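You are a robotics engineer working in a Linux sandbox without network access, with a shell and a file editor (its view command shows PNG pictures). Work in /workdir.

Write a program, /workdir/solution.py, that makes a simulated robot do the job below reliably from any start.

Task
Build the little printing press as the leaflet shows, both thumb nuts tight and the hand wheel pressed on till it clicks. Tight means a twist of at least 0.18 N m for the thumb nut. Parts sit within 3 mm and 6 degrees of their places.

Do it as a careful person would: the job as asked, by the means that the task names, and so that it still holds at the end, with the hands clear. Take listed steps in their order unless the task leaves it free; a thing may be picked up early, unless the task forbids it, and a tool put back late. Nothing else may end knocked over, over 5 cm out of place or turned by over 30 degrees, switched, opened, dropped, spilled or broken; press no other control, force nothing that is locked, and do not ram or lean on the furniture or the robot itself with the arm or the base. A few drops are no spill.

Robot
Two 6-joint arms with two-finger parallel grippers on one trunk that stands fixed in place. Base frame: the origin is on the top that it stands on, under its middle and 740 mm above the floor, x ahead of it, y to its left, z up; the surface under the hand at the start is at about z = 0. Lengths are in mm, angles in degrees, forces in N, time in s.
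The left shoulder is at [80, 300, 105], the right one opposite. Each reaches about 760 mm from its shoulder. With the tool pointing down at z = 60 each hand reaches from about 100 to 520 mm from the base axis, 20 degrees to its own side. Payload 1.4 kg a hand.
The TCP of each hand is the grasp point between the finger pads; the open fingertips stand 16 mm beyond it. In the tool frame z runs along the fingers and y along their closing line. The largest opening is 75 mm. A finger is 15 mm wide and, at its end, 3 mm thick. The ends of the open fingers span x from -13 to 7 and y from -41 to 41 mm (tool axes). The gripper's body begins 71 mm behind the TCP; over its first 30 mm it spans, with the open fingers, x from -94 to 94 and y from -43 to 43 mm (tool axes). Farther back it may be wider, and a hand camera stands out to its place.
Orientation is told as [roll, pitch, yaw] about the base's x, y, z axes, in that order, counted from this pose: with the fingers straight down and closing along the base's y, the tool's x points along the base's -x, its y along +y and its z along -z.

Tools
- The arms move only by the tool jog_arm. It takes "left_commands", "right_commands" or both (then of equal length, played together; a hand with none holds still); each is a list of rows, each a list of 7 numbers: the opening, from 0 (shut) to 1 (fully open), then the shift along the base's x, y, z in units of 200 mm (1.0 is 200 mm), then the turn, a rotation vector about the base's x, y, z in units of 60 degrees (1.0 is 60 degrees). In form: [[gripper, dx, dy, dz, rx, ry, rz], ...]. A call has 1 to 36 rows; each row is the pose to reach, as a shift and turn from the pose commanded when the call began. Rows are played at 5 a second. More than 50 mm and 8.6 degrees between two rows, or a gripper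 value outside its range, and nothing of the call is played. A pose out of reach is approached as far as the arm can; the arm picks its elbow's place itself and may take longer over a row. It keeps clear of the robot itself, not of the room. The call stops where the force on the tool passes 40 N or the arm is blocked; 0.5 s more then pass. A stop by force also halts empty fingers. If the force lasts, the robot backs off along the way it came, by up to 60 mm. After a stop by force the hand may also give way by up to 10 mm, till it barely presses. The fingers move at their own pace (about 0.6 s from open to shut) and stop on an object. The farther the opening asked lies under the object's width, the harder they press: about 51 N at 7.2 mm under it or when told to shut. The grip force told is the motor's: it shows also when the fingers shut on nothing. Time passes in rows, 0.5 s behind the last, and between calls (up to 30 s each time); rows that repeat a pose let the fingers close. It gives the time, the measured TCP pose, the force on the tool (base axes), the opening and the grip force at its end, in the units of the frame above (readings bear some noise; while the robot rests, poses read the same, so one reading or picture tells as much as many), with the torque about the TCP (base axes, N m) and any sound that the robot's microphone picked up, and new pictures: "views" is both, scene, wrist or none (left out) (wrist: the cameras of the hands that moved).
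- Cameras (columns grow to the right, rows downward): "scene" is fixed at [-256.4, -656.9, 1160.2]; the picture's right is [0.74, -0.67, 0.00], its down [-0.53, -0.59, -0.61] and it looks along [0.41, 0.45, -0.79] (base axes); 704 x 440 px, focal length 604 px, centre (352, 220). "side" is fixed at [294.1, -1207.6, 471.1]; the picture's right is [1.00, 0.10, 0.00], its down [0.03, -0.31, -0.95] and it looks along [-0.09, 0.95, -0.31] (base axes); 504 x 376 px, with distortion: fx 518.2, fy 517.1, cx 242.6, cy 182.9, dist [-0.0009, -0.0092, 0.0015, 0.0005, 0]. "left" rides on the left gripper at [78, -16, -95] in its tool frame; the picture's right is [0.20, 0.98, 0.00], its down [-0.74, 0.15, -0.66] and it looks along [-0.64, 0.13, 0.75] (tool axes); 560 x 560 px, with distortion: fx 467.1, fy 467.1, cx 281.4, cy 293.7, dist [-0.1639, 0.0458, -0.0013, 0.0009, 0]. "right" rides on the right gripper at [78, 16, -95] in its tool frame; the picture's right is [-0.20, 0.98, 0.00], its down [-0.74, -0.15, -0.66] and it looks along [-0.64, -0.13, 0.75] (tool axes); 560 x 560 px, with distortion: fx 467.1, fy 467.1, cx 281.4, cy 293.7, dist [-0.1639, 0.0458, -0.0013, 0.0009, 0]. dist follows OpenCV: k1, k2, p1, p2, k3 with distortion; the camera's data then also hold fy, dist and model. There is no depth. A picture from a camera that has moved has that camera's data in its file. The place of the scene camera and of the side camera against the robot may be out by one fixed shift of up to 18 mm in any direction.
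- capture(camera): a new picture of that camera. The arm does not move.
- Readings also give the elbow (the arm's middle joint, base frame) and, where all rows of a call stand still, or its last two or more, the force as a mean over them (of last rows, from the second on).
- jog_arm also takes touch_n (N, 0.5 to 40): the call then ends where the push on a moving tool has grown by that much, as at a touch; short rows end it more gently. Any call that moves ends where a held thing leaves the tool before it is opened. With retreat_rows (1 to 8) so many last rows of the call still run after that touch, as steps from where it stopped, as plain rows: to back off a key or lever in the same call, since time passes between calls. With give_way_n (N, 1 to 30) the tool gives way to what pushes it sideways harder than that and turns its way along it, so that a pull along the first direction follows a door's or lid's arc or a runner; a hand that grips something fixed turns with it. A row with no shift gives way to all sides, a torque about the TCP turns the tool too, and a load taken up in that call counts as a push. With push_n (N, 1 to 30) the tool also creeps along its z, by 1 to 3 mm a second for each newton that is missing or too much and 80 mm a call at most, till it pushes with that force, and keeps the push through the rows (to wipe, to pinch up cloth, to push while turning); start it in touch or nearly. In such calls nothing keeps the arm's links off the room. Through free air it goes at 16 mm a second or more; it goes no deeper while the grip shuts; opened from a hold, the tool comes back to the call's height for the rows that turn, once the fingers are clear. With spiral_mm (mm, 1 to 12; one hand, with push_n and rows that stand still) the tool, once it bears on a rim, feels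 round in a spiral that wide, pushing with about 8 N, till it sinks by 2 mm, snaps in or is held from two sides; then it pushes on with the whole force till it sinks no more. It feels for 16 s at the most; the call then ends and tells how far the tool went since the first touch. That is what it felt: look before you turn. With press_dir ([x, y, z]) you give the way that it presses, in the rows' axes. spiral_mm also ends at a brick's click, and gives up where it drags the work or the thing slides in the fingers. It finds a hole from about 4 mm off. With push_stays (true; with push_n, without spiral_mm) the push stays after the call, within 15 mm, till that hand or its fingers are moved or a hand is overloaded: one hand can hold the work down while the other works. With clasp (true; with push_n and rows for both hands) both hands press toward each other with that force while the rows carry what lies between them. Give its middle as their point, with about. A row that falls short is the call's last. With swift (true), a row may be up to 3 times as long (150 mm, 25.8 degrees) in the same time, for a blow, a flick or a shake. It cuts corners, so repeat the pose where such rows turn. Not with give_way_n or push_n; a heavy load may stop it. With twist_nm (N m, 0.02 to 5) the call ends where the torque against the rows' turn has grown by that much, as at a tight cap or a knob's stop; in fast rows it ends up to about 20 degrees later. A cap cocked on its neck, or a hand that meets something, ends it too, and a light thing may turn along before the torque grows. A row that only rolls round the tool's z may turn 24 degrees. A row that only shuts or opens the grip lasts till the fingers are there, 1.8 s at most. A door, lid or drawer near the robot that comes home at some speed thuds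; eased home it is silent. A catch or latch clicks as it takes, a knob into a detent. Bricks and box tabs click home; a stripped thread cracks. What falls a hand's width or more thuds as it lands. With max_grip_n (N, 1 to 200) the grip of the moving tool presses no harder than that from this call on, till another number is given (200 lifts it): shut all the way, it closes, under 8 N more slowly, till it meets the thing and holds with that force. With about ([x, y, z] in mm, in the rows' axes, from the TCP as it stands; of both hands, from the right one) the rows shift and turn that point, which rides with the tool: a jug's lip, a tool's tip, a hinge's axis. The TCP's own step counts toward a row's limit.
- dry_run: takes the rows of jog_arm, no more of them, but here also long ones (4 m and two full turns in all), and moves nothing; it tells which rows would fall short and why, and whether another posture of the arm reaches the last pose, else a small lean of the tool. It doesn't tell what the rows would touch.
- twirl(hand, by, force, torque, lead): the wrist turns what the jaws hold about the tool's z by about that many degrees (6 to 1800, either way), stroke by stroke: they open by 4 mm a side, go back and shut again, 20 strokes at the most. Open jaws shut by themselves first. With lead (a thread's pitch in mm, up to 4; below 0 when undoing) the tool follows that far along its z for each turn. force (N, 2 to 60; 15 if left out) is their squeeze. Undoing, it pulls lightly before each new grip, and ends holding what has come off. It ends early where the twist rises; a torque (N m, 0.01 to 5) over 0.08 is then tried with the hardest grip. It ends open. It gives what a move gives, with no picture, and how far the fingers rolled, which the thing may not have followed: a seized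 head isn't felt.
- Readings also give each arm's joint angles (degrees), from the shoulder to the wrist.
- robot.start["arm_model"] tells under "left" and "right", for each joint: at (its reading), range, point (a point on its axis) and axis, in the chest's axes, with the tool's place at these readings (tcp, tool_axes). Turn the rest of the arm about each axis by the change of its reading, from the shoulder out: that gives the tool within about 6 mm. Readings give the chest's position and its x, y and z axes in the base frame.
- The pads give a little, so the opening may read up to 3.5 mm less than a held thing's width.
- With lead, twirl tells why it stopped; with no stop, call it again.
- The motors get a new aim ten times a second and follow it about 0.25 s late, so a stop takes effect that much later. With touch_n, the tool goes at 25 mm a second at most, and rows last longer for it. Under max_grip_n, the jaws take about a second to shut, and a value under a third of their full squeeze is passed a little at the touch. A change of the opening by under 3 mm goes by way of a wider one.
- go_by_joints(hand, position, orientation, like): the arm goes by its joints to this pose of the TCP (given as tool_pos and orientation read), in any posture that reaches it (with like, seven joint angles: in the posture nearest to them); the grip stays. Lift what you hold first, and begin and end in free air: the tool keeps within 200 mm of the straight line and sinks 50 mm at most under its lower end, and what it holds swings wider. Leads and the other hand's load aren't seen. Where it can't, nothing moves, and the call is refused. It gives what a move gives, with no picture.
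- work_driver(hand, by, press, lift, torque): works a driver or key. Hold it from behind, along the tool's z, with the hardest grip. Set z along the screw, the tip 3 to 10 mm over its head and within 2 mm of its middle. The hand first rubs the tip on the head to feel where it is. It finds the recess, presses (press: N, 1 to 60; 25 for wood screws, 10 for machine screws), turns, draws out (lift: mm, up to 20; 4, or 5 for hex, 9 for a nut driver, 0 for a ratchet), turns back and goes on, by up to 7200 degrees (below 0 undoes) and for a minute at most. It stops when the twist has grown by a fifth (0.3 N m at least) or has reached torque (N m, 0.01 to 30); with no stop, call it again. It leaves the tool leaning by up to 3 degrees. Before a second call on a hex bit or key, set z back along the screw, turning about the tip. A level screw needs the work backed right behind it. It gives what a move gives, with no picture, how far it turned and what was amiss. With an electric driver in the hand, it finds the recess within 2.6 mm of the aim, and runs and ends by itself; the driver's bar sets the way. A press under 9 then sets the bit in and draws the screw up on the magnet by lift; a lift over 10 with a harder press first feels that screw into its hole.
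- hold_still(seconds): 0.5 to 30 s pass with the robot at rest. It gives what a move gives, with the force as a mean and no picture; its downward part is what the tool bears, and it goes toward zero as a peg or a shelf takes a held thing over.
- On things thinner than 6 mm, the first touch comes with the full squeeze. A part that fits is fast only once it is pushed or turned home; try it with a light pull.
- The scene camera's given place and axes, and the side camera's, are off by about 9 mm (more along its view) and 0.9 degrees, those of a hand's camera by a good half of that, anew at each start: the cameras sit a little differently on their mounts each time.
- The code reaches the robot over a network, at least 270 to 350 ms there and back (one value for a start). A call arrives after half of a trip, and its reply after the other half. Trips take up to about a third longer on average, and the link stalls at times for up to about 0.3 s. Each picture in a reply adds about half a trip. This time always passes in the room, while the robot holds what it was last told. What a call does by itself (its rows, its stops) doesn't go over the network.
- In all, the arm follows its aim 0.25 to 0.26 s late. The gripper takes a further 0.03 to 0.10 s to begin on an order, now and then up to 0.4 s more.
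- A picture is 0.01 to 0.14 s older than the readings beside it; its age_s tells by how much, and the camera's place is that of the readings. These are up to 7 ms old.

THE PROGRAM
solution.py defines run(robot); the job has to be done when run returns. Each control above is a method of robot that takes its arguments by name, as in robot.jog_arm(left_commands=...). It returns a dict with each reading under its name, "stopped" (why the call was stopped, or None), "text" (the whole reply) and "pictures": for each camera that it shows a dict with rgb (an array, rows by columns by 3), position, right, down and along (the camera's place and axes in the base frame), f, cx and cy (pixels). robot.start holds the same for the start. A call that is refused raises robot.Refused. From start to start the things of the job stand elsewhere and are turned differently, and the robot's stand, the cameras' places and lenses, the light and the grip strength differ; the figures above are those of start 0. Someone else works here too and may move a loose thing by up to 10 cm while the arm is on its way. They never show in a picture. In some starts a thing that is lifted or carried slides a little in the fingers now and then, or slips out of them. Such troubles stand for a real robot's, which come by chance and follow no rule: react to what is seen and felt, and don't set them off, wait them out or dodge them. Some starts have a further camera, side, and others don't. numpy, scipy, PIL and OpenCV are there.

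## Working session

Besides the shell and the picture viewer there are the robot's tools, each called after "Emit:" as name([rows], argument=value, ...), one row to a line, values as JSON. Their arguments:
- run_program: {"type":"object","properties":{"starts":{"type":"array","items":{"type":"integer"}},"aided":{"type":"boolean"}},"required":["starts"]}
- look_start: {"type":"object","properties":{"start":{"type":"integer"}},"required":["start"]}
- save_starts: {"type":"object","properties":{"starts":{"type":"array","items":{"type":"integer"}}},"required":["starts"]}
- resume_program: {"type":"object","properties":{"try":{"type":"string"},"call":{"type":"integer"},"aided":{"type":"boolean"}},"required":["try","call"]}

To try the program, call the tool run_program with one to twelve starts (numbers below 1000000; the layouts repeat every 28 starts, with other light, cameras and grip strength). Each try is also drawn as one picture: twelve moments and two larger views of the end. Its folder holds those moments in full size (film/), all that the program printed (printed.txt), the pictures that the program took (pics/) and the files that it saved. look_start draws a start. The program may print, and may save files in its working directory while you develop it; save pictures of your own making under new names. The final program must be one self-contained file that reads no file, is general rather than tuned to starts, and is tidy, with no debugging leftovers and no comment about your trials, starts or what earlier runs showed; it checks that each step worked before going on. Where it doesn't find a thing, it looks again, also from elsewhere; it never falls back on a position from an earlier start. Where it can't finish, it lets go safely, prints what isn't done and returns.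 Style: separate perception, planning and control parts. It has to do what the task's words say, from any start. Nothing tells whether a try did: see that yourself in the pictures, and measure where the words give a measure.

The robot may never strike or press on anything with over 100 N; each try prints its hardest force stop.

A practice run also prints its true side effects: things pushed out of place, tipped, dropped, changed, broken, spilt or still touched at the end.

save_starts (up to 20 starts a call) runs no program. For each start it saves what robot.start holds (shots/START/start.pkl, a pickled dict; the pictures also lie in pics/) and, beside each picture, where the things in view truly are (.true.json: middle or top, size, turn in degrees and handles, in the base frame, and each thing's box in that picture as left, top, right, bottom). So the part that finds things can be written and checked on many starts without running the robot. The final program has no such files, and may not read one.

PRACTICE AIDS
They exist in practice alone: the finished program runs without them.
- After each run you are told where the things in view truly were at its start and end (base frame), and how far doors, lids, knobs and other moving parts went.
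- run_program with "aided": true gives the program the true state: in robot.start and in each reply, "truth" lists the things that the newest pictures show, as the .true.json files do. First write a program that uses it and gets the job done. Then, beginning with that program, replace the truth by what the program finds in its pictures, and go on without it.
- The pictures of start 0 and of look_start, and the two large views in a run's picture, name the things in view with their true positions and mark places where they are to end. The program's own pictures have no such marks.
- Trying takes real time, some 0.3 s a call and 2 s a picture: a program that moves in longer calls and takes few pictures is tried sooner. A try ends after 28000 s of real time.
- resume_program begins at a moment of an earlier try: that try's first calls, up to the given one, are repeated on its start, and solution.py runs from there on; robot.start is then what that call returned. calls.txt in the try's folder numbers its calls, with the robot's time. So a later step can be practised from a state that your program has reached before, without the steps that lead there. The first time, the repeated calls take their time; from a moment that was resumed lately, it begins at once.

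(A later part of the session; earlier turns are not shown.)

```bash
cd /workdir; cat src/p50_scene.py src/p55_finding.py
```

```text
# =============================================================================
# PERCEPTION: the scene
# =============================================================================

@dataclass(eq=False)
class Thing:
    """One part, where it was last seen, and the seat in the frame that it has been built into."""
    kind: Kind
    pose: np.ndarray
    seat: np.ndarray = None
    held: bool = False

    @property
    def middle(self):
        return apply(self.pose, self.kind.middle)


class Scene:
    """The parts, the fixtures around them, and the bounds of the space that the arms may use."""

    def __init__(self):
        self.things, self.fixtures, self.bounds = [], [], []
        self.rests, self.wood = [], np.zeros((0, 2))     # where parts lay on strips, and where bare strips show
        self.board = np.array([[-np.inf] * 2, [np.inf] * 2])

    @property
    def frame(self):
        return next(t for t in self.things if t.kind is FRAME)

    def built(self):
        return [t for t in self.things if t.seat is not None]

    def missing(self):
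        return list((Counter(STOCK) - Counter(t.kind for t in self.things)).elements())

    def move_frame(self, t):
        carry = t @ inverse(self.frame.pose)
        for thing in [self.frame] + self.built():
            thing.pose = carry @ thing.pose

    def inside_board(self, points):
        """How far points lie within the board's edge (below 0 outside)."""
        xy = np.asarray(points)[..., :2]
        return np.minimum(xy - self.board[0], self.board[1] - xy).min(-1)

    def ground(self, points):
        return np.where(self.inside_board(points) > 0, BOARD_TOP, 0.0)

    def floor_at(self, thing):
        """The level of the ground at a thing, or of its chocks while it lies between them."""
        resting = any(kind is thing.kind and gap(t, thing.pose)[0] < 10 for kind, t in self.rests)
        return self.ground(thing.middle) + resting * thing.kind.chocks

    def on_wood(self, points):
        return cKDTree(self.wood).query(points[..., :2])[0] < 4

    def cast_on(self, pictures, without=()):
        """Notes in each picture what may hide other things in it."""
        for picture in pictures:
            pieces = [(shape, t, 0.0) for shape, t in self.obstacles(without) if picture.meets(shape, t)]
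            picture.occluders = picture.robot + pieces

    def obstacles(self, without=()):
        return self.fixtures + [(t.kind.shape, t.pose) for t in self.things if t not in without and not t.held]
# =============================================================================
# PERCEPTION: finding the board, the leaflet and the parts
# =============================================================================

BOARD_SIZE = np.array([540.0, 920.0])
LEAFLET_WIDTH = 420.0
LEAFLET = Shape([prism(1, [(-3, 0), (210, 0), (140, 270), (125, 270)], (-215, 215))], step=5000)
NAME_PLATE = np.array([(x, -66.0, z) for x in range(-24, 25, 4) for z in (4, 8)])
ORIENTATIONS = 8
FOUND, SURELY_FOUND = 0.4, 0.6


def agreed(pictures, image_of, points, share):
    """What the pictures show at some points: the value that this share of the free views stays under, or NaN."""
    layers = np.full((len(pictures),) + points.shape[:-1], np.nan, np.float32)
    for layer, picture in zip(layers, pictures):
        pixels, offsets = picture.project(points), picture.pose[:3, 3] - points
        free = picture.sees(pixels) & (unit(offsets)[..., 2] > 0.4) & (np.linalg.norm(offsets, axis=-1) < 750)
        free[free] = ~picture.hides(points[free], 3.0)
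        if free.any():
            layer[free] = sample(image_of(picture), pixels[free])
    rank = share * np.maximum(np.isfinite(layers).sum(0) - 1, 0)
    return np.take_along_axis(np.sort(layers, axis=0), rank.astype(int)[None], 0)[0]


def find_board_and_leaflet(pictures):
    """The board's lowest and highest corner and the leaflet's foot, from the steps in the ground's brightness."""
    step = 2.5
    points = ground_points((0, -620), (860, 900), step)
    light = agreed(pictures, lambda p: p.log.mean(2), points, 0.5)
    rises = [np.nan_to_num(np.clip(ndimage.gaussian_filter1d(light, 0.8, axis, order=1), -0.08, 0.08)) for axis in (0, 1)]
    edges = np.zeros(light.shape)
    for axis, (length, half) in enumerate(zip(BOARD_SIZE[::-1], BOARD_SIZE / 2)):
        along = ndimage.uniform_filter1d(rises[axis], int(length / step), 1 - axis, mode="constant")
        edges += sum(s * ndimage.shift(along, -s * half / step * np.eye(2)[axis], order=1) for s in BOTH)
    i, j = np.unravel_index(np.argmax(edges), edges.shape)
    centre = points[i, j, :2]
    foot = ndimage.uniform_filter1d(rises[0], int(LEAFLET_WIDTH / step), 1)
    foot[(np.abs(points[..., :2] - centre) > BOARD_SIZE / 2 - 40).any(-1)] = 0
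    near = np.argmax(foot.max(1))
    return np.array([centre - BOARD_SIZE / 2, centre + BOARD_SIZE / 2]), points[near, np.argmax(foot[near])]


def find_side_wall(pictures, base, board):
    """How far to the left of an arm's base frame the table is free: up to the dark seam at the wall's foot."""
    step, edge = 4.0, apply(inverse(base), [[x, board[1, 1], 0] for x in board[:, 0]])[:, 1].max()
    points = apply(base, ground_points((150, edge + 20), (600, edge + 300), step)) * (1, 1, 0)
    rises = np.ma.masked_invalid(np.diff(agreed(pictures, lambda p: p.log.mean(2), points, 0.5)))
    seam = ndimage.gaussian_filter1d(np.ma.median(rises, 0).filled(0), 1.5, order=1)
    return edge + 20 + step * np.argmax(seam) * (seam.max() > 0.02)


def board_grey(pictures, board):
    points = ground_points(*board, 20).reshape(-1, 3)
    return np.median(np.vstack([sample(p.log, p.project(points[shown(p, points) > 0.3])) for p in pictures]), 0)


def paint_shares(picture, paint, pixels=...):
    """How much each pixel looks like a paint, from 0 to 1."""
    red, green, blue = np.moveaxis(np.log(picture.smooth[pixels] + 10) - picture.grey.astype(np.float32), -1, 0)
    red, blue, light = red - green, blue - green, (red + green + blue) / 3
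    hues = dict(teal=ramp(-red, 0.1, 0.22), red=ramp(red, 0.4, 0.55), yellow=ramp(-blue, 0.42, 0.6))
    if paint in hues:
        return hues[paint]
    dark = ramp(-light, 0.22, 0.42)
    return (1 - np.max(list(hues.values()), 0)) * (dark if paint == "black" else 1 - dark)


def paint_match(kind, t, pictures):
    """The share of a placed part's main paint that the pictures bear out."""
    shares = [paint_shares(p, kind.colour, (p.silhouette(kind.shape, t, kind.colour) > 0) & ~p.blocked) for p in pictures]
    return float(sum(s.sum() for s in shares) / (sum(len(s) for s in shares) + 1))


def gradients(picture):
    """The three entries of each pixel's structure tensor; a change of colour counts more than one of brightness."""
    layers = cv2.split(cv2.transform(picture.smooth, np.array([[1 / 3] * 3, [1.2, -1.2, 0], [0.7, 0.7, -1.4]])))
    level = 8 * (cv2.blur(layers[0], (9, 9)) + 20)
    u, v = (np.array([cv2.Sobel(layer, -1, *order) / level for layer in layers]) for order in ((1, 0), (0, 1)))
    return (u * u).sum(0), (u * v).sum(0), (v * v).sum(0)


def clutter(picture):
    """How much each pixel's surroundings hold unexplained edges of more than one direction, from 0 to 1."""
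    uu, uv, vv = gradients(picture)
    v, u = np.mgrid[2:picture.height:5, 2:picture.width:5]
    known = picture.hides(picture.on_level(np.c_[u.ravel(), v.ravel()], BOARD_TOP), 3.0).reshape(u.shape)
    free = cv2.resize(np.float32(~known), uu.shape[::-1]) * ~picture.blocked
    limit = free * ramp(np.sqrt(uu + vv), 0.016, 0.045) / (uu + vv + 1e-9)
    uu, uv, vv = (cv2.GaussianBlur(g * limit, (0, 0), 10) for g in (uu, uv, vv))
    return ramp((uu + vv) / 2 - np.hypot((uu - vv) / 2, uv), 0, 0.12)


@lru_cache(maxsize=16)
def oriented_edges(picture, reach):
    """For each pixel and direction: how clear an edge of that direction lies within so many pixels."""
    uu, uv, vv = gradients(picture)
    strength = np.maximum(np.sqrt(uu + vv) - 0.008, 0)
    worth = strength / (strength + 0.015) / (np.hypot(uu - vv, 2 * uv) + 1e-9)
    disc = cv2.getStructuringElement(cv2.MORPH_ELLIPSE, (2 * reach - 1,) * 2)
    layers = []
    for twice in np.arange(ORIENTATIONS) * 2 * np.pi / ORIENTATIONS:
        agreeing = np.maximum((uu - vv) * float(np.cos(twice)) + 2 * uv * float(np.sin(twice)), 0) * worth
        layers.append(cv2.GaussianBlur(cv2.dilate(agreeing, disc), (0, 0), 0.6 * reach))
    layers = np.dstack(layers)
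    return (120 * (layers - 0.6 * layers.mean(2, keepdims=True))).astype(np.int8)


def best_views(pictures, points, count):
    """The pictures that show some points best, from different sides."""
    worth = np.array([shown(p, points).mean() for p in pictures])
    sides, chosen = unit([p.pose[:3, 3] - points.mean(0) for p in pictures]), []
    while len(chosen) < count and worth.max() > 0.03:
        k = int(np.argmax(worth))
        chosen.append(pictures[k])
        worth *= 1 - 0.6 * np.exp((sides @ sides[k] - 1) / 0.06)
        worth[k] = 0
    return chosen


def resting_poses(kind, scene, centre, effort):
    """The poses at a point in which a part can lie: with effort 0 the usual way up, with 2 leaning on anything."""
    tilts = [np.eye(4)]
    if effort == 2:
        tilts = [turn(apply(turn(Z, a), X), 22 if kind.small else 7) for a in range(0, 360, 72)]
    elif kind.small and abs(scene.inside_board(centre)) < kind.radius:
        inward = [scene.inside_board(centre + axis) - scene.inside_board(centre - axis) for axis in (X, Y, Z)]
        tilts += [turn(np.cross(inward, Z) + 1e-6, a) for a in (20, 40)]
    poses, seen = [], np.zeros((1, 4, 4))
    for up, yaw in itertools.product(kind.ups if effort else kind.ups[:1], range(0, 360, 15 if kind.small else 6)):
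        level = turn(Z, yaw) @ kind.standing(up)
        if np.abs(seen - level).max((1, 2)).min() > 0.05:
            seen = np.vstack([seen, level @ kind.symmetries])
            poses += [tilt @ level for tilt in tilts]
    return [pose(centre - [*apply(t, kind.middle)[:2], apply(t, kind.shape.corners)[:, 2].min()]) @ t for t in poses]


def outline_scores(shape, t, shifts, picture, tolerance):
    """How well a picture bears out a shape's contour after each of some shifts, and the weight of that."""
    line = outline(shape, t, picture, creases=False)
    if len(line.points) < 8:
        return 0.0, 0.0
    picks = slice(0, None, len(line.points) // 60 + 1)
    reach = max(1, round(tolerance * picture.focal[0] / np.linalg.norm(picture.pose[:3, 3] - line.points.mean(0))))
    directions = np.round(np.arctan2(*line.normal[picks].T[::-1]) / np.pi * ORIENTATIONS).astype(int) % ORIENTATIONS
    pixels = picture.project(line.points[picks] + shifts[:, None])
    u, v = np.moveaxis(np.clip(pixels.round().astype(int), 0, [picture.width - 1, picture.height - 1]), -1, 0)
    return oriented_edges(picture, reach)[v, u, directions].mean(1) / 120, np.sqrt(len(line.points))


def spot(kind, scene, centre, pictures, effort, without=()):
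    """The pose of a part near a point that the pictures bear out best."""
    step, radius = (2.0, 12) if kind.small else (4.0, 28)
    centre = np.r_[centre[:2], scene.ground(centre)]
    views = best_views(pictures, centre + np.c_[circle(0.6 * kind.radius, sides=6), np.full(6, 12)], 5)
    across = np.arange(-radius, radius + 0.1, step)
    shifts, guesses = np.array(list(itertools.product(across, across, [0] if kind.small else [0, 8]))), []
    for t in resting_poses(kind, scene, centre, effort):
        scores = [outline_scores(kind.shape, t, shifts, p, 0.7 * step) for p in views[:3]]
        total = sum(score * weight for score, weight in scores) / (sum(weight for _, weight in scores) + 2)
        if np.ndim(total):
            guesses.append((total.max(), pose(shifts[np.argmax(total)]) @ t))
    others, best = Obstacles(scene.obstacles(without)), Fit(pose(centre))
    prior, reaches = belief((7, 7, 5, 8, 8, 10)), (6, 4, 3, 2) if kind.small else (16, 10, 6, 3, 2)
    for _, t in sorted(guesses, key=lambda guess: -guess[0])[:3 + 3 * effort]:
        fit = fit_shape(kind.shape, t, views, prior, reaches)
        if fit.score > best.score and others.from_points(apply(fit.pose, kind.shape.skin), 1) > -4:
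            best = fit
    if best.score > FOUND:
        rivals = [fit_shape(kind.shape, best.pose @ t, views, prior, reaches) for t in kind.lookalikes]
        best = max([best] + rivals, key=lambda fit: fit.score)
    best.score *= ramp(paint_match(kind, best.pose, views), 0.2, 0.5)
    return best


def settle_pose(thing, scene, pictures):
    """The best fit of a lying thing to close pictures, whichever way it may be turned."""
    kind = thing.kind
    fit = fit_around(kind.shape, thing.pose, pictures, belief((6, 6, 2.5, 5, 5, 10)))
    fit.score *= ramp(paint_match(kind, fit.pose, pictures), 0.2, 0.5)
    for effort, enough in ((1, 1.0 if kind.small or kind.lookalikes else SURELY_FOUND), (2, SURELY_FOUND)):
        if fit.score < enough:
            rival = spot(kind, scene, thing.middle, pictures, effort, [thing])
            fit = rival if rival.score > fit.score + 0.01 else fit
    return fit


def name_plate_evidence(frame, pictures):
    """Above 0 if the pictures show the name plate where this pose of the frame has it, below 0 if not."""
    evidence = 0.0
    for picture, (sign, t) in itertools.product(pictures, ((1, frame), (-1, frame @ turn(Z, 180)))):
        points, toward_eye = apply(t, NAME_PLATE), picture.pose[:3, 3] - apply(t, NAME_PLATE[0])
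        pixels = picture.project(points)
        free = picture.sees(pixels) & ~picture.hides(points, 2.0, (FRAME.shape, frame))
        if free.sum() > 8 and -toward_eye @ t[:3, 1] / (toward_eye @ toward_eye) * picture.focal[0] > 0.45:
            yellow, teal = (sample(paint_shares(picture, paint), pixels[free]).mean() for paint in ("yellow", "teal"))
            evidence += sign * (yellow - teal)
    return evidence


def likely_places(kind, pictures, area, count):
    """The places in an area where the pictures show most of a part's paint, or of edges if it is pale."""
    step, pale = 4.0, kind.colour in ("steel", "white")
    points = ground_points(area[0] - kind.marks, area[1] + kind.marks, step, BOARD_TOP + 10)
    cue = agreed(pictures, lambda p: clutter(p) if pale else paint_shares(p, kind.colour), points, 0.35)
    cue = cv2.GaussianBlur(np.nan_to_num(cue), (0, 0), 0.45 * (kind.radius - kind.marks) / step)
    if kind.marks:
        ends = [ndimage.shift(cue, end, order=0) for end in circle(kind.marks / step, sides=72)]
        cue = np.minimum(ends[:36], ends[36:]).max(0)
    places = []
    while len(places) < count and cue.max() > 0.04:
        places.append(points[np.unravel_index(np.argmax(cue), cue.shape)])
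        cue[np.linalg.norm(points - places[-1], axis=-1) < (22 if kind.small else 45)] = 0
    return places


def choose(candidates, wanted, least):
    """The best of some scored things that are wanted and lie apart."""
    chosen, wanted = [], list(wanted)
    for score, thing in sorted(candidates, key=lambda candidate: -candidate[0]):
        apart = all(np.linalg.norm(thing.middle - other.middle) > 18 for other in chosen)
        if score > least and thing.kind in wanted and apart:
            wanted.remove(thing.kind)
            chosen.append(thing)
    return chosen


def find_parts(wanted, scene, pictures, area):
    """Adds to the scene those of the wanted parts that the pictures show in an area, and returns them."""
    found = []
    for kinds in SEARCH_ORDER:
        missing, candidates = [kind for kind in wanted if kind in kinds], []
        scene.cast_on(pictures)
        places = likely_places(kinds[0], pictures, area, 6 + 2 * len(missing)) if missing else []
        for effort, place in itertools.product(range(3), places):
            sure = choose(candidates, missing, SURELY_FOUND)
            if len(sure) < len(missing) and all(np.linalg.norm(t.middle - place) > t.kind.radius for t in sure):
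                fits = [(kind, spot(kind, scene, place, pictures, effort)) for kind in kinds]
                candidates += [(fit.score, Thing(kind, fit.pose)) for kind, fit in fits]
                note("spot", place, effort, [(kind.name, round(fit.score, 2)) for kind, fit in fits])
        things = choose(candidates, missing, FOUND)
        scene.things += things
        found += things
    return found
```

```bash
cd /workdir; cat src/p60_clearance.py src/p62_survey.py src/p67_strokes.py src/p70_arm.py
```

```text
# =============================================================================
# PLANNING: clearance, paths and viewpoints
# =============================================================================

FAR = 30.0
STUD_RADIUS = 3.0
ARM_GUARD = 25.0        # the robot itself keeps its arms this far apart


class Obstacles:
    """Placed shapes to keep clear of, with the ground under them if a scene is given."""

    def __init__(self, pieces, scene=None):
        self.scene, self.pieces = scene, [(shape, inverse(t)) for shape, t in pieces]
        corners = [apply(t, shape.corners) for shape, t in pieces]
        self.low = np.array([c.min(0) for c in corners]).reshape(-1, 3)
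        self.high = np.array([c.max(0) for c in corners]).reshape(-1, 3)

    def from_points(self, points, limit=FAR):
        """The least distance of the points from any obstacle, up to a limit."""
        low, high = points.min(0), points.max(0)
        if self.scene is not None and low[2] < limit + BOARD_TOP:
            beside = np.maximum(-self.scene.inside_board(points), points[:, 2] - BOARD_TOP)
            limit = min(limit, low[2], beside.min())
        for k in np.flatnonzero(np.maximum(self.low - high, low - self.high).max(1) < max(limit, 0)):
            shape, into = self.pieces[k]
            local = apply(into, points)
            local = local[np.maximum(shape.low - local, local - shape.high).max(1) < max(limit, 0)]
            if len(local):
                limit = min(limit, shape.distances(local).min())
        return float(limit)

    def from_pieces(self, pieces, limit=FAR):
        """The same for placed shapes; one with a coarse skin keeps a little more distance."""
        for shape, t in pieces:
            slack, middle = max(0.0, 0.6 * shape.grain - STUD_RADIUS), t[:3, :3] @ shape.middle + t[:3, 3]
            reach = shape.radius + max(limit + slack, 0)
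            if (np.maximum(self.low - middle, middle - self.high).max(1) < reach).any() or middle[2] < reach + BOARD_TOP:
                limit = self.from_points(apply(t, shape.skin), limit + slack) - slack
        return limit

    def hide(self, eye, points):
        hidden = np.zeros(len(points), bool)
        for shape, into in self.pieces:
            hidden |= shape.hides(apply(into, eye), apply(into, points), 0.0)
        return hidden


def arm_pieces(arm, q):
    """The placed shapes of a whole arm."""
    links = arm.calibration.links(q)
    pieces = [(ARM_LINKS[k], links[k]) for k in ARM_LINKS] + hand_pieces(links[-1] @ pose(TCP_OFFSET), arm.opening)
    return pieces + [(ARM_FOOT, arm.calibration.base @ pose(arm_base(arm.hand)))]


class Room:
    """What one arm has to keep clear of: the scene, the other arm and its own shoulder."""

    def __init__(self, arm, scene, without=(), other_q=None):
        self.arm = arm
        own_foot = (ARM_FOOT, arm.calibration.base @ pose(arm_base(arm.hand)))
        self.opaque = Obstacles(scene.obstacles(without) + [own_foot])
        self.obstacles = Obstacles(scene.obstacles(without) + scene.bounds + [own_foot], scene)
        self.other_arm = Obstacles(arm_pieces(arm.other, arm.other.q if other_q is None else other_q))

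    def hides(self, eye, points):
        return self.opaque.hide(eye, points) | self.other_arm.hide(eye, points)

    def clearance(self, q, opening, load=None, limit=FAR):
        """The least distance of the arm, its hand and a load (shape, pose in the tool) from anything."""
        if joint_margin(q) < 0.5:
            return -FAR
        links = self.arm.calibration.links(q)
        tool = links[-1] @ pose(TCP_OFFSET)
        pieces = hand_pieces(tool, opening) + ([(load[0], tool @ load[1])] if load else [])
        balls = np.vstack([apply(links[k], ARM_BALLS[k]) for k in ARM_BALLS])
        for obstacles, guard in ((self.obstacles, 0.0), (self.other_arm, ARM_GUARD)):
            limit = obstacles.from_points(balls, limit + guard + ARM_BALL_RADIUS) - ARM_BALL_RADIUS
            limit = obstacles.from_pieces(pieces, limit) - guard
        return Obstacles([(ARM_LINKS[1], links[1])]).from_pieces(pieces, limit)

    def passable(self, path, opening, load, margin):
        """Whether a path keeps the margin, or near its ends as much of it as they have."""
        ends = [self.clearance(q, opening, load, margin) for q in (path[0], path[-1])]
        steps, lengths = resample(self.arm.hand, path, 14.0)
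        for k in np.argsort(np.abs(np.arange(len(steps)) % 4 - 1.5), kind="stable"):
            needed = min(margin, ends[0] - 1 + 0.2 * lengths[k], ends[1] - 1 + 0.2 * (lengths[-1] - lengths[k]))
            if self.clearance(steps[k], opening, load, margin) < needed:
                return False
        return True


def sweep(hand, a, b):
    """Roughly how far the farthest point of the hand travels between two postures."""
    distance, angle = gap(forward(hand, a), forward(hand, b))
    return distance + 2.2 * angle


def resample(hand, path, stride):
    """Postures along a path, about a stride apart, and the way covered up to each."""
    steps, lengths = [path[0]], [0.0]
    for a, b in zip(path, path[1:]):
        length = sweep(hand, a, (a + b) / 2) + sweep(hand, (a + b) / 2, b)
        count = int(length / stride) + 1
        steps += [a + (b - a) * k / count for k in range(1, count + 1)]
        lengths += list(lengths[-1] + length * np.arange(1, count + 1) / count)
    return np.array(steps), np.array(lengths)


def within_limits(q, margin=4.0):
    return np.clip(q, JOINT_LIMITS[0] + np.radians(margin), JOINT_LIMITS[1] - np.radians(margin))


def raised(hand, q, height):
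    """The posture with the tool lifted to a height; it leans and draws in as far as it has to."""
    tool = forward(hand, q)
    inward = np.r_[unit((arm_base(hand) - tool[:3, 3])[:2]), 0]
    for draw in range(0, 300, 25):
        higher = backward(hand, pose(max(0.0, height - tool[2, 3]) * Z + draw * inward) @ tool)
        if not np.isnan(higher).any() and joint_margin(within_limits(higher)) > 1:
            return within_limits(higher)
    return q


def within_reach(arm, tool):
    """The posture for a tool pose; the tool leans outward about its TCP if the wrist demands it."""
    axis = unit(np.cross(tool[:3, 3] - arm_base(arm.hand), Z))
    leans = [displaced(tool, np.r_[0, 0, 0, np.radians(lean) * axis]) for lean in range(0, 30, 2)]
    postures = map(arm.calibration.joints, leans)
    return next((q for q in postures if joint_margin(q) > 2), within_limits(arm.calibration.joints(tool), 1.0))


def plan_path(room, start, goal, opening, load=None):
    """Postures that lead from start to goal without touching anything, or None."""
    if np.isnan(goal).any():
        return None
    hand, rng = room.arm.hand, np.random.default_rng(0)

    @lru_cache(maxsize=None)
    def path(k):
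        if k < 6:
            ends, z = [start, goal] * (k > 0), (0, 120, 170, 210, 260, 320)[k]
        else:
            ends, z = [start, within_limits((start + goal) / 2 + rng.normal(0, 0.3, 6)), goal], rng.uniform(150, 300)
        return [start] + [raised(hand, q, z) for q in ends] + [goal]

    options = ((path(k), margin) for margin, count in ((22, 6), (12, 16), (5, 50)) for k in range(count))
    return next((way for way, margin in options if room.passable(way, opening, load, margin)), None)


def reach_cost(arm, tools):
    """For many tool poses at once: inf out of reach, else the more the nearer a joint is to its limit."""
    margin = joint_margin(arm.calibration.joints(tools))
    into = inverse(arm.calibration.base)
    for corner in ((85, 0, -100), (-80, 0, -85)):
        points = apply(into, tools[..., :3, :3] @ corner + tools[..., :3, 3])
        cramped = np.linalg.norm(points[..., :2] - arm_base(arm.hand)[:2], axis=-1) < 65
        margin = np.where(cramped, -1.0, margin)
    return np.where(margin > 2.5, 5 / np.maximum(margin, 2.5), np.inf)


def shifted(tools, vectors):
    """Many poses, each moved by a vector."""
    moved = np.array(tools)
    moved[..., :3, 3] += vectors
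    return moved


@lru_cache(maxsize=None)
def tool_orientations():
    leans = [np.eye(3)] + [turn(apply(turn(Z, a), X), lean)[:3, :3]
                           for lean in (12, 25, 38, 52) for a in range(0, 360, 30)]
    return np.array([lean @ turn(Z, yaw)[:3, :3] @ TOOL_DOWN for lean in leans for yaw in range(0, 360, 15)])


def plan_views(room, point, distances, direction=Z, shun=(), lowest=0.0, see=None):
    """Postures, the best first, from which the hand's camera shows a point clear of the fingers.

    The camera should lie toward direction from the point and away from the directions in shun;
    the TCP stays above lowest; most of the points in see must be in plain sight.
    """
    arm, mount = room.arm, room.arm.calibration.mount
    rotations = np.tile(tool_orientations(), (len(distances), 1, 1))
    ranges = np.repeat(distances, len(tool_orientations()))
    toward_camera = -rotations @ mount[:3, :3] @ unit((0, -0.24, 1))
    tools = np.tile(np.eye(4), (len(rotations), 1, 1))
    tools[:, :3, :3], tools[:, :3, 3] = rotations, point + toward_camera * ranges[:, None] - rotations @ mount[:3, 3]
    postures = arm.calibration.joints(tools)
    cost = reach_cost(arm, tools) + 6 * (1 - toward_camera @ unit(direction)) + 2.5 * np.abs(np.log(ranges / distances[0]))
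    cost += 0.25 * np.nan_to_num(np.abs(postures - arm.q).sum(1))
    for earlier in shun:
        cost += 4 * np.exp((toward_camera @ unit(earlier) - 1) / 0.12)
    cost[(tools[:, 2, 3] < lowest) | (toward_camera[:, 2] < 0.3)] = np.inf
    for k in np.argsort(cost)[:min(400, np.isfinite(cost).sum())]:
        if see is None or room.hides(apply(tools[k], mount[:3, 3]), see).mean() < 0.3:
            if room.clearance(postures[k], MAX_OPENING, limit=16) > 15:
                yield postures[k], float(cost[k])
def view_worth(lens, cameras, points):
    """How well a camera at one pose or at each of many shows each point, from 0 to 1."""
    offsets = points - cameras[..., None, :3, 3]
    distance = np.linalg.norm(offsets, axis=-1)
    near, steep = np.clip((560 - distance) / 200, 0, 1), np.clip((-offsets[..., 2] / distance - 0.45) / 0.25, 0, 1)
    return lens.sees(lens.pixels(offsets @ cameras[..., :3, :3]), 20) * near * steep


def shown(picture, points):
    """How well a picture that was taken shows each point."""
    worth = view_worth(picture, picture.pose, points)
    seen = np.flatnonzero(worth)
    worth[seen] *= ~picture.hides(points[seen])
    return worth


@lru_cache(maxsize=None)
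def high_postures(count=1500):
    """Postures spread over an arm's reach that hold its hand high and point it more or less down."""
    rng, postures = np.random.default_rng(0), []
    while len(postures) < count:
        q = np.radians(rng.uniform([-95, -50, 35, 45, -35, -105], [95, 55, 130, 83, 35, 105]))
        tool = forward("left", q)
        if 175 < tool[2, 3] < 300 and tool[2, 2] < -0.55:
            postures.append(q)
    return np.array(postures)


class Survey:
    """Chooses, one after another, the views of an arm that add most to what is seen of some points."""

    def __init__(self, room, points):
        arm = room.arm
        self.room, self.points, self.postures = room, points, high_postures()
        self.cameras = np.array([arm.calibration.tool(q) @ arm.calibration.mount for q in self.postures])
        self.worth = np.vstack([view_worth(arm.lens, cameras, points).astype(np.float32)
                                for cameras in np.array_split(self.cameras, 15)])
        self.checked = set()

    def check(self, k):
        self.checked.add(k)
        arm, q, eye = self.room.arm, self.postures[k], self.cameras[k, :3, 3]
        if self.room.clearance(q, MAX_OPENING, limit=16) < 15:
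            self.worth[k] = 0
        else:
            seen = np.flatnonzero(self.worth[k])
            own = Obstacles(arm_pieces(arm, q)[:2])
            self.worth[k, seen] *= ~(self.room.hides(eye, self.points[seen]) | own.hide(eye, self.points[seen]))

    def next(self, need, least_gain):
        """The next posture, given how much is still needed of each point; None if no view adds enough."""
        way = 1 + 0.12 * np.abs(self.postures - self.room.arm.q).sum(1)
        gain = np.minimum(self.worth, need).sum(1)
        while gain.max() > least_gain:
            k = int(np.argmax(gain * (gain > least_gain) / way))
            if k in self.checked:
                self.worth[np.linalg.norm(self.cameras[:, :3, 3] - self.cameras[k, :3, 3], axis=1) < 50] = 0
                return self.postures[k]
            self.check(k)
            gain[k] = np.minimum(self.worth[k], need).sum()
        return None
@dataclass
class Strokes:
    """How an arm turns a nut: its tool's pose on the seated nut when a stroke begins, and a stroke's angle."""
    arm: "Arm"
    tool: np.ndarray
    angle: float


def clockwise(axis, degrees):
    """A turn about the z of a pose that tightens a right-hand thread."""
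    return axis @ turn(Z, -degrees) @ inverse(axis)


def plan_strokes(rooms, nut, step=10, longest=150):
    """The longest strokes about a nut's axis that an arm can make; the tool leans as little as will do."""
    best, merit = None, -np.inf
    circuit = np.array([turn(Z, -a) for a in range(0, 360, step)])
    grasps = [g for g in grasps_of(NUT) if g.tool[2, 2] < -np.cos(np.radians(46))]
    for grasp, room in itertools.product(sorted(grasps, key=lambda g: g.tool[2, 2]), rooms):
        arm, tools, cost = room.arm, nut @ circuit @ grasp.tool, 2 * angle_between(grasp.tool[:3, 2], -Z)
        postures = arm.calibration.joints(tools)
        fine = (joint_margin(postures) > 5) & np.isfinite(reach_cost(arm, shifted(tools, 8 * Z)))
        if min(fine.sum() * step, longest) - cost > merit:
            fine = [ok and room.clearance(q, TURNING_OPENING, limit=3) > 1 for ok, q in zip(fine, postures)]
            for first in range(len(fine)):
                angle = min(longest, step * ((fine[first:] + fine[:first] + [False]).index(False) - 1))
                if angle >= 30 and angle - cost > merit:
                    best, merit = Strokes(arm, inverse(nut) @ tools[first], angle), angle - cost
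    return best
# =============================================================================
# CONTROL: one arm
# =============================================================================

ROW_UNITS = np.r_[[200.0] * 3, [np.pi / 3] * 3]
ROWS_PER_CALL = 36
MOST_BIAS = np.radians(3.5)


class Setback(Exception):
    """A step went wrong in a way that a new attempt may mend."""


@dataclass
class Load:
    """A held thing, its pose in the tool frame, and the grasp that it was taken with."""
    thing: Thing
    pose: np.ndarray
    grasp: "Grasp"
    width: float


def timed(hand, path, speed):
    """One posture per row along a path, with a soft start and end; speed 1 is near the rows' limit."""
    steps = resample(hand, path, 8.0)[0]
    tools = [forward(hand, q) for q in steps]
    effort = np.cumsum([0] + [max(d / 40, a / 6.8, 1e-6) for d, a in map(gap, tools, tools[1:])]) / speed
    count = int(effort[-1]) + 1
    pace = np.convolve(np.ones(count), [0.5, 1, 1, 0.5, 0.15])
    return np.array([np.interp(np.cumsum(pace) / pace.sum() * effort[-1], effort, joint) for joint in steps.T]).T


class Arm:
    """Moves one arm in world coordinates and takes its pictures.

    The joints are soft, so the arm tells apart where it is (q), where it is meant to be (rest)
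    and what the motors were told (sent), which is rest with a bias against friction and load.
    """

    def __init__(self, robot, hand):
        self.robot, self.hand, self.other, self.load = robot, hand, None, None
        self.calibration = Calibration(hand, camera_mount(robot.start, hand))
        self.q = self.rest = self.sent = backward(hand, read_pose(robot.start, hand))
        self.bias, self.play, self.grip = np.zeros(6), np.zeros(6), 1.0
        self.parking = np.radians([20 * SIDES[hand], -35, 105, 70, 0, 0])
        self.lens, self.heard = Picture(robot.start["pictures"][hand]), []
        self.lens.block(finger_pieces(read_pose(robot.start, hand), MAX_OPENING), 8)
        self.read(robot.start)

    @property
    def tool(self):
        return self.calibration.tool(self.q, self.play)

    @property
    def aim(self):
        return self.calibration.tool(self.rest)

    @property
    def parked(self):
        return np.abs(self.q - self.parking).max() < 0.1

    @property
    def carried(self):
        return self.load and (self.load.thing.kind.shape, self.load.pose)

    def read(self, reply):
        q = backward(self.hand, read_pose(reply, self.hand))
        self.q, self.play = q, np.clip(self.play + (q - self.q) / JOINT_PLAY, -1, 1)
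        self.opening, self.force = reply[self.hand + "_opening"], np.array(reply[self.hand + "_contact_force"])

    def jog(self, rows, **options):
        reply = self.robot.jog_arm(**{self.hand + "_commands": rows}, **options)
        self.read(reply)
        self.other.read(reply)
        self.heard += [reply["heard"]] if "heard" in reply else []
        return reply

    def follow(self, postures, grips=None, **options):
        """Plays one row for each posture; False if a twist that was asked for ended it."""
        postures, grips = list(postures), list(grips or [self.grip] * len(postures))
        while postures:
            origin, rows = forward(self.hand, self.sent), []
            while postures and len(rows) < ROWS_PER_CALL and (not rows or np.linalg.norm(rows[-1][4:]) < 2.6):
                self.rest, self.grip = postures.pop(0), grips.pop(0)
                self.sent = within_limits(self.rest + self.bias, 0.2)
                rows.append([self.grip, *(difference(origin, forward(self.hand, self.sent)) / ROW_UNITS).tolist()])
            try:
                reply = self.jog(rows, **options)
            except self.robot.Refused as refusal:
                self.sent = backward(self.hand, origin)
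                self.rest = self.sent - self.bias
                raise Setback(f"the {self.hand} arm's move was refused: {refusal}")
            trouble = reply["stopped"] or next((key for key in reply if "out of reach" in key), None)
            if trouble:
                self.rest = self.sent = self.q      # after a stop the robot commands the pose that it measures
                if "twist_nm" in options and "torque" in trouble:
                    return False
                self.bias = np.zeros(6)
                raise Setback(f"the {self.hand} arm stopped: {trouble}")
        return True

    def travel(self, path, speed=1.0):
        if not self.load:
            self.rest, self.bias = self.sent, np.zeros(6)
        self.follow(timed(self.hand, [self.rest, *path[1:]], speed))

    def postures_along(self, tools):
        """Postures on straight lines from the present aim through these tool poses."""
        path, before = [self.rest], self.aim
        for tool in tools:
            distance, angle = gap(before, tool)
            count = int((distance + 2 * angle) / 10) + 1
            path += [self.calibration.joints(between(before, tool, k / count)) for k in range(1, count + 1)]
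            before = tool
        if np.isnan(path).any():
            raise Setback(f"the {self.hand} arm is too short for a move")
        return [self.rest] + [within_limits(q, 0.3) for q in path[1:]]

    def line(self, *tools, speed=0.25, **options):
        return self.follow(timed(self.hand, self.postures_along(tools), speed), **options)

    def compliance(self, point, direction):
        """How far the tool's aim has to pass an obstacle for each newton along a direction."""
        give = thrust(self.calibration.links(self.q), point, direction)
        return 1000 * float(give @ (STIFFNESS * give))

    def settle(self, tolerance=0.8, point=(0, 0, 10), tries=4):
        """Corrects the pose in free air until the readings show a point of the tool within the tolerance."""
        for k in range(tries):
            distance = np.linalg.norm(apply(self.tool, point) - apply(self.aim, point))
            if distance < tolerance and gap(self.tool, self.aim)[1] < max(0.6, tolerance):
                return
            gain = 0.9 if distance > 2.5 else 0.6
            self.bias = np.clip(self.bias + gain * (self.rest - self.q), -MOST_BIAS, MOST_BIAS)
            self.follow([self.rest])

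    def set_opening(self, opening):
        self.grip = float(np.clip(opening / MAX_OPENING, 0, 1))
        self.jog([[self.grip, 0, 0, 0, 0, 0, 0]] * 3)

    def capture(self):
        """A picture placed by the readings alone, with the hand's own fingers and load blocked out."""
        picture = Picture(self.robot.capture(camera=self.hand)["pictures"][self.hand])
        picture.pose = self.tool @ self.calibration.mount
        picture.held = finger_pieces(np.eye(4), self.opening) + ([self.carried] if self.load else [])
        picture.block([(shape, self.tool @ t) for shape, t in picture.held], 8)
        picture.q, picture.play, picture.other_q = self.q, self.play, self.other.q
        picture.sighting = self.calibration.sight(picture, self.q, self.play)
        self.place(picture)
        return picture

    def look(self):
        """A picture placed by the readings and the grid."""
        picture = self.capture()
        if picture.sighting is not None:
            self.calibration.learn(picture.sighting)
        self.place(picture)
        return picture

    def place(self, picture):
        picture.pose = self.calibration.best_pose(picture.q, picture.play, picture.sighting)
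        picture.tool = picture.pose @ inverse(self.calibration.mount)
        own = arm_pieces(self, picture.q)
        body = own[:2] + own[-1:] + arm_pieces(self.other, picture.other_q) + [(MAST, self.calibration.base)]
        picture.robot = ([(shape, picture.tool @ t, 1.0) for shape, t in picture.held]
                         + [(shape, t, 0.0) for shape, t in body if picture.meets(shape, t)])
        picture.occluders, picture.grey = picture.robot, self.lens.grey
```

```bash
cd /workdir; cat src/p65_grasps.py
```

```text
# =============================================================================
# PLANNING: grasps, and the way of a part from where it lies to its seat
# =============================================================================

FINGERTIP = np.array([-1.3, 0.0, 16.0])
LET_GO = 5.0            # how much the fingers open to let go
HOVER = 6.0             # distance before the close fit at which a part is lined up
APPROACH = 19.0         # height over that place at which the way to a seat begins
BACK_OFF = 40.0         # length of the straight way to a grasp
FIRST_STROKE = 40.0     # degrees that a nut is turned before it is first let go
TURNING_OPENING = 45.0
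SPARE_DROP = 3.0
FALL = 6.0              # how far a flat part may fall where the fingertips reach below it
RELAY_COST = 8.0
HEAD_START = 1.6        # by how much a handling that has been checked is preferred


@dataclass(eq=False)
class Grasp:
    """The tool's pose in a part's frame, and the width between the pads."""
    tool: np.ndarray
    width: float
    cost: float = 0.0
    skew: bool = False


@lru_cache(maxsize=None)
def grasps_of(kind):
    """All different grasps of a kind of part."""
    part, grasps, seen = Obstacles([(kind.shape, np.eye(4))]), [], np.zeros((1, 4, 4))
    for grip in kind.grips:
        for lead, roll, pitch in itertools.product(grip.leads, (0, 180), np.arange(0, 360, 7.5)):
            tool = (pose(grip.point, swing(Y, grip.across)) @ turn(Z, roll) @ turn(Y, pitch)
                    @ shift(*(lead * Z - FINGERTIP)))
            if np.abs(seen - tool).max((1, 2)).min() > 0.02:
                seen = np.vstack([seen, kind.symmetries @ tool])
                if part.from_pieces(hand_pieces(tool, grip.width + LET_GO), 3) > 1.0:
                    grasps.append(Grasp(tool, grip.width, grip.cost + 0.1 * grip.leads.index(lead), grip.skew))
    return grasps


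def awkwardness(tools):
    """A cost for a tool that leans, above all about its x."""
    return 2.5 * (1 + tools[..., 2, 2]) + 25 * tools[..., 2, 1] ** 2


def lowest_point(tools, opening):
    corners = np.vstack([apply(t, shape.corners) for shape, t in hand_pieces(np.eye(4), opening)])
    return (tools[..., 2, :3] @ corners.T).min(-1) + tools[..., 2, 3]


class SeatTable:
    """How near to a seat each pose of the tool can bring a part. All poses are in the frame's axes."""

    def __init__(self, kind, seat, filled):
        self.kind, self.seat, self.known = kind, seat, {}
        self.obstacles = Obstacles([(FRAME.shape, np.eye(4)), (TABLE, np.eye(4))] + [(k.shape, t) for k, t in filled])

    def release(self, tool, width):
        """The least distance from the seat that the hand can reach, and its clearance up to there."""
        key = (tool.round(1).tobytes(), width)
            kind, least, self.known[key] = self.kind, 8.0, (np.inf, 0.0)
            highest = kind.drop + SPARE_DROP
            near = np.arange(highest, -0.1, -1.0 if highest < 20 else -3.0)
            for height in np.r_[np.arange(highest + 12, kind.entry + 2 * HOVER, 12), near]:
                pieces = hand_pieces(pose(height * kind.way_out) @ tool, width + LET_GO)
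                least = self.obstacles.from_pieces(pieces, least)
                if least < 0.5 or (height < kind.drop and least < min(2.5, self.known[key][1] - 0.3)):
                    break
                if height <= highest:
                    self.known[key] = (float(height), least)

    def cost(self, tool, width, held):
        """A part that is held already may be fitted with less to spare than one that is yet to be taken."""
        height, clearance = self.release(tool, width)
        if clearance < (0.5 if held else 1.5) or height > self.kind.drop + SPARE_DROP * held:
            return np.inf
        return 1.5 * height / self.kind.drop + 4 / max(clearance, 1.0)


@dataclass(eq=False)
class Handling:
    """An arm at a part, to take it or to leave it."""
    arm: "Arm"
    grasp: Grasp
    part: np.ndarray
    seat: np.ndarray = None

    @property
    def tool(self):
        return self.part @ self.grasp.tool


def finished_press(scene):
    return [(kind.shape, scene.frame.pose @ seat) for kind in dict.fromkeys(STOCK) for seat in kind.seats]


def free_places(scene, thing, up, step=5.0):
    """Level poses at which a part can be set down with room around it: between the arms and before each."""
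    kind, points = thing.kind, ground_points((110, -420), (520, 620), step)

    def distance_from(marked):
        return ndimage.distance_transform_edt(np.pad(~marked, 1))[1:-1, 1:-1] * step

    def ground_plan(pieces):
        marked = np.zeros(points.shape[:2], np.uint8)
        for shape, t in pieces:
            cells = (apply(t, shape.corners) - points[0, 0])[:, 1::-1] / step
            cv2.fillConvexPoly(marked, cv2.convexHull(cells.round().astype(np.int32)), 1)
        return marked > 0

    inside = scene.inside_board(points)
    room = distance_from(ground_plan(scene.obstacles([thing]) + scene.bounds + finished_press(scene)))
    edge = distance_from((np.abs(inside) < step) | (inside < (-120 if kind.round_about is not X else 0)))
    strips = ground_plan([(k.shape, t) for k, t in scene.rests]) | scene.on_wood(points)
    uneven = distance_from(strips) < 12
    merits = np.minimum(room, 55) - 20 * (inside < 0) - 25 * uneven
    merits[(room < 12) | (edge < 6) | (uneven & kind.small)] = -1000
    places = []
    for yaw in range(0, 360, 30):
        footprint = np.zeros((45, 45), np.uint8)
        cells = apply(turn(Z, yaw) @ kind.standing(up), kind.shape.corners)[:, 1::-1] / step + 22
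        cv2.fillConvexPoly(footprint, cv2.convexHull(cells.round().astype(np.int32)), 1)
        worst = cv2.erode(merits.astype(np.float32), footprint)
        for centre in ((270, 0), (270, 250), (270, -250)):
            merit = worst - 0.15 * np.linalg.norm(points[..., :2] - centre, axis=-1)
            for _ in range(2):
                spot = points[np.unravel_index(np.argmax(merit), merit.shape)]
                if merit.max() > -500:
                    places.append(shift(*spot[:2], scene.ground(spot)) @ turn(Z, yaw))
                merit[np.linalg.norm(points - spot, axis=-1) < 70] = -1000
    return np.unique(np.reshape(places, (-1, 4, 4)), axis=0)


class Transfer:
    """Finds the cheapest chain of takings and leavings that brings a part to one of its seats.

    A station is a resting pose of the part: 0 where it lies, 1 the seats, the others places
    where it can be set down to be taken anew. A hold is a grasp in one of the arms.
    With no seats given, the chain ends at one of those other places.
    """

    SOURCE, GOAL = 0, 1

    def __init__(self, arms, scene, thing, tables, shun=()):
        self.arms, self.scene, self.thing, self.kind, self.shun = arms, scene, thing, thing.kind, shun
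        self.holder = next((arm for arm in arms if arm.load and arm.load.thing is thing), None)
        self.grasps = list(grasps_of(self.kind))
        if self.holder:
            self.grasps.append(replace(self.holder.load.grasp, tool=inverse(self.holder.load.pose)))
        self.tools = np.array([g.tool for g in self.grasps])
        self.rooms = {arm: Room(arm, scene, [thing], arm.other.parking) for arm in arms}
        self.others = Obstacles(scene.obstacles([thing]))
        self.rows = {key: [] for key in ("station", "hold", "part", "take", "leave")}
        self.seats, self.tables, self.checked, self.stations = tables, {}, set(), 2
        if not self.holder:
            self.add_source()
        for table in tables:
            self.add_seat(table)

    def add(self, stations, grasps, parts, take, leave, moves):
        """Adds, for each arm, those of the rows that it still reaches after each of the moves."""
        tools = parts @ self.tools[grasps]
        first = len(self.rows["hold"])
        for k, arm in enumerate(self.arms):
            cost = awkwardness(tools) + np.max([reach_cost(arm, move @ tools) for move in moves], 0)
            keep = np.isfinite(cost)
            new = dict(station=stations, hold=grasps + k * len(self.grasps), part=parts,
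                       take=cost + take + np.array([g.cost for g in self.grasps])[grasps], leave=cost + leave)
            for key, values in new.items():
                old = self.rows[key]
                self.rows[key] = np.concatenate([old, values[keep]]) if len(old) else values[keep]
        return range(first, len(self.rows["hold"]))

    def pairs(self, parts, steepest):
        """The grasps and part poses with the fingers pointing down enough and closing nearly level."""
        tools = parts[:, None] @ self.tools
        p, g = np.nonzero((tools[..., 2, 2] < -np.cos(np.radians(steepest))) & (np.abs(tools[..., 2, 1]) < 0.5))
        return p, g, tools[p, g]

    def add_source(self):
        parts = self.thing.pose @ self.kind.symmetries
        p, g, tools = self.pairs(parts, 60)
        keep = lowest_point(tools, 30) > self.scene.floor_at(self.thing) + self.kind.skim
        self.add(np.full(keep.sum(), self.SOURCE), g[keep], parts[p[keep]], 0.0, np.inf, [shift(), shift(z=15)])

    def add_seat(self, table):
        out = self.scene.frame.pose[:3, :3] @ self.kind.way_out
        parts = self.scene.frame.pose @ table.seat @ self.kind.symmetries
        p, g, _ = self.pairs(parts, 95)
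        p, g = (index[[not self.grasps[k].skew for k in g]] for index in (p, g))
        moves = [pose(out * self.kind.drop), pose(out * (self.kind.entry + HOVER))]
        if self.kind is NUT:
            moves += [moves[1] @ clockwise(parts[0], FIRST_STROKE * share) for share in (0.5, 1)]
        for row in self.add(np.full(len(p), self.GOAL), g, parts[p], np.inf, 0.0, moves):
            self.tables[row] = table

    def add_relays(self):
        """Stations between the arms and before each of them, in each of the part's resting poses."""
        kind = self.kind
        upright = (self.thing.pose @ kind.symmetries)[:, 2, :3] @ kind.ups[0]
        turning = upright.max() < 0.8
        tilts = [np.eye(4)] + [turn(axis, 14 * s) for axis in (X, Y) for s in BOTH if turning]
        for up in kind.ups if turning else kind.ups[:1]:
            places = free_places(self.scene, self.thing, up)
            stations = self.stations + np.arange(len(places))
            self.stations += len(places)
            for k, tilt in enumerate(tilts):
                resting = tilt @ kind.standing(up)
                parts = shift(z=-apply(resting, kind.shape.corners)[:, 2].min()) @ resting @ kind.symmetries
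                p, g, tools = self.pairs(parts, 45)
                spare = lowest_point(tools, 30) - kind.skim
                keep = (np.abs(tools[:, 2, 1]) < 0.12) & (spare > -FALL * (not kind.small))
                if keep.any() and len(places):
                    p, g, spare = p[keep], g[keep], np.tile(spare[keep], len(places))
                    placed = shifted((places[:, None] @ parts[p]).reshape(-1, 4, 4), np.outer(np.maximum(-spare, 0), Z))
                    self.add(np.repeat(stations, len(p)), np.tile(g, len(places)), placed,
                             np.where(spare > 0.3, 0.0, np.inf) + (np.inf if k else 0.0),
                             2.0 * bool(k) + 0.3 * np.maximum(-spare, 0), [shift(z=8)])

    def handling(self, row):
        arm, grasp = divmod(self.rows["hold"][row], len(self.grasps))
        table = self.tables.get(row)
        return Handling(self.arms[arm], self.grasps[grasp], self.rows["part"][row], table and table.seat)

    def approach(self, handling):
        """The opening with which to come to a lying part, and the clearance from other things."""
        part, best = Obstacles([(self.kind.shape, handling.part)]), (MAX_OPENING, -FAR)
        for spare in (18, 12, 7):
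            opening, least = min(handling.grasp.width + spare, MAX_OPENING), spare / 2
            for back in (0, 12, 25, BACK_OFF):
                pieces = hand_pieces(handling.tool @ shift(z=-back), opening)
                least = min(self.others.from_pieces(pieces, least), part.from_pieces(pieces, least) + 2)
            best = max(best, (opening, least), key=lambda option: option[1])
            if least > 4:
                break
        return best

    def extra_cost(self, row):
        """What a close look at the clearances adds to a row's cost."""
        h, table = self.handling(row), self.tables.get(row)
        if table:
            local = inverse(self.scene.frame.pose) @ h.tool
            cost = table.cost(local, h.grasp.width, h.grasp not in grasps_of(self.kind))
            out = self.scene.frame.pose[:3, :3] @ self.kind.way_out
            if not np.isfinite(cost):
                return cost
            ways = (table.release(local, h.grasp.width)[0] * out, (self.kind.entry + HOVER) * out + APPROACH * Z)
            tools, opening = [shifted(h.tool, way) for way in ways], h.grasp.width + LET_GO
        else:
            opening, clearance = self.approach(h)
            if clearance < 1.5:
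                return np.inf
            cost, tools = 6 / clearance, [shifted(h.tool, 2.5 * Z), h.tool @ shift(z=-BACK_OFF)]
            cost += 3 * sum(gap(h.tool, earlier)[0] < 8 and gap(h.tool, earlier)[1] < 10 for earlier in self.shun)
        room = self.rooms[h.arm]
        near, far = (room.clearance(within_reach(h.arm, tool), opening, limit=12) for tool in tools)
        return cost + 24 / far - 2 if near > 0.5 and far > 3 else np.inf

    def chain(self):
        """The rows of the cheapest chain by the costs as they stand."""
        r, holds = self.rows, len(self.arms) * len(self.grasps)
        if not len(r["hold"]):
            return None
        own = np.arange(holds) % len(self.grasps) >= len(grasps_of(self.kind))
        take = np.where(own[r["hold"]], np.inf, r["take"])
        lying, ends = np.full(self.stations, np.inf), np.arange(self.stations) >= self.GOAL
        ends[2:] = not self.seats
        for _ in range(5 if self.stations > 2 else 1):
            onward = np.where(ends, 0.0, lying + RELAY_COST)
            leaving, held = r["leave"] + onward[r["station"]], np.full(holds, np.inf)
            np.minimum.at(held, r["hold"], leaving)
            taking = take + held[r["hold"]]
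            np.minimum.at(lying, r["station"], taking)
        rows, station = [], self.SOURCE
        while not ends[station]:
            if self.holder and not rows:
                hold = (self.arms.index(self.holder) + 1) * len(self.grasps) - 1
                if not np.isfinite(held[hold]):
                    return None
            elif np.isfinite(lying[station]) and len(rows) < 12:
                rows.append(int(np.argmin(np.where(r["station"] == station, taking, np.inf))))
                hold = r["hold"][rows[-1]]
            else:
                return None
            rows.append(int(np.argmin(np.where(r["hold"] == hold, leaving, np.inf))))
            station = r["station"][rows[-1]]
        return rows

    def check(self, row):
        self.checked.add(row)
        extra = self.extra_cost(row)
        for key in ("take", "leave"):
            self.rows[key][row] += extra - HEAD_START
        return np.isfinite(extra)

    def search(self, patience):
        """Checks the rows of the cheapest chain, those at its ends first, until a chain stands."""
        for _ in range(patience):
            rows = self.chain()
            if rows is None:
                return None
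            if self.checked.issuperset(rows):
                return [self.handling(row) for row in rows]
            all(row in self.checked or self.check(row) for row in rows[-1:] + rows[:-1])
        return None

    def plan(self):
        """Takings and leavings in turn (a held part's begin with a leaving), or None."""
        direct = self.search(2000)
        if direct is None:
            self.add_relays()
        return direct or self.search(1500)
```

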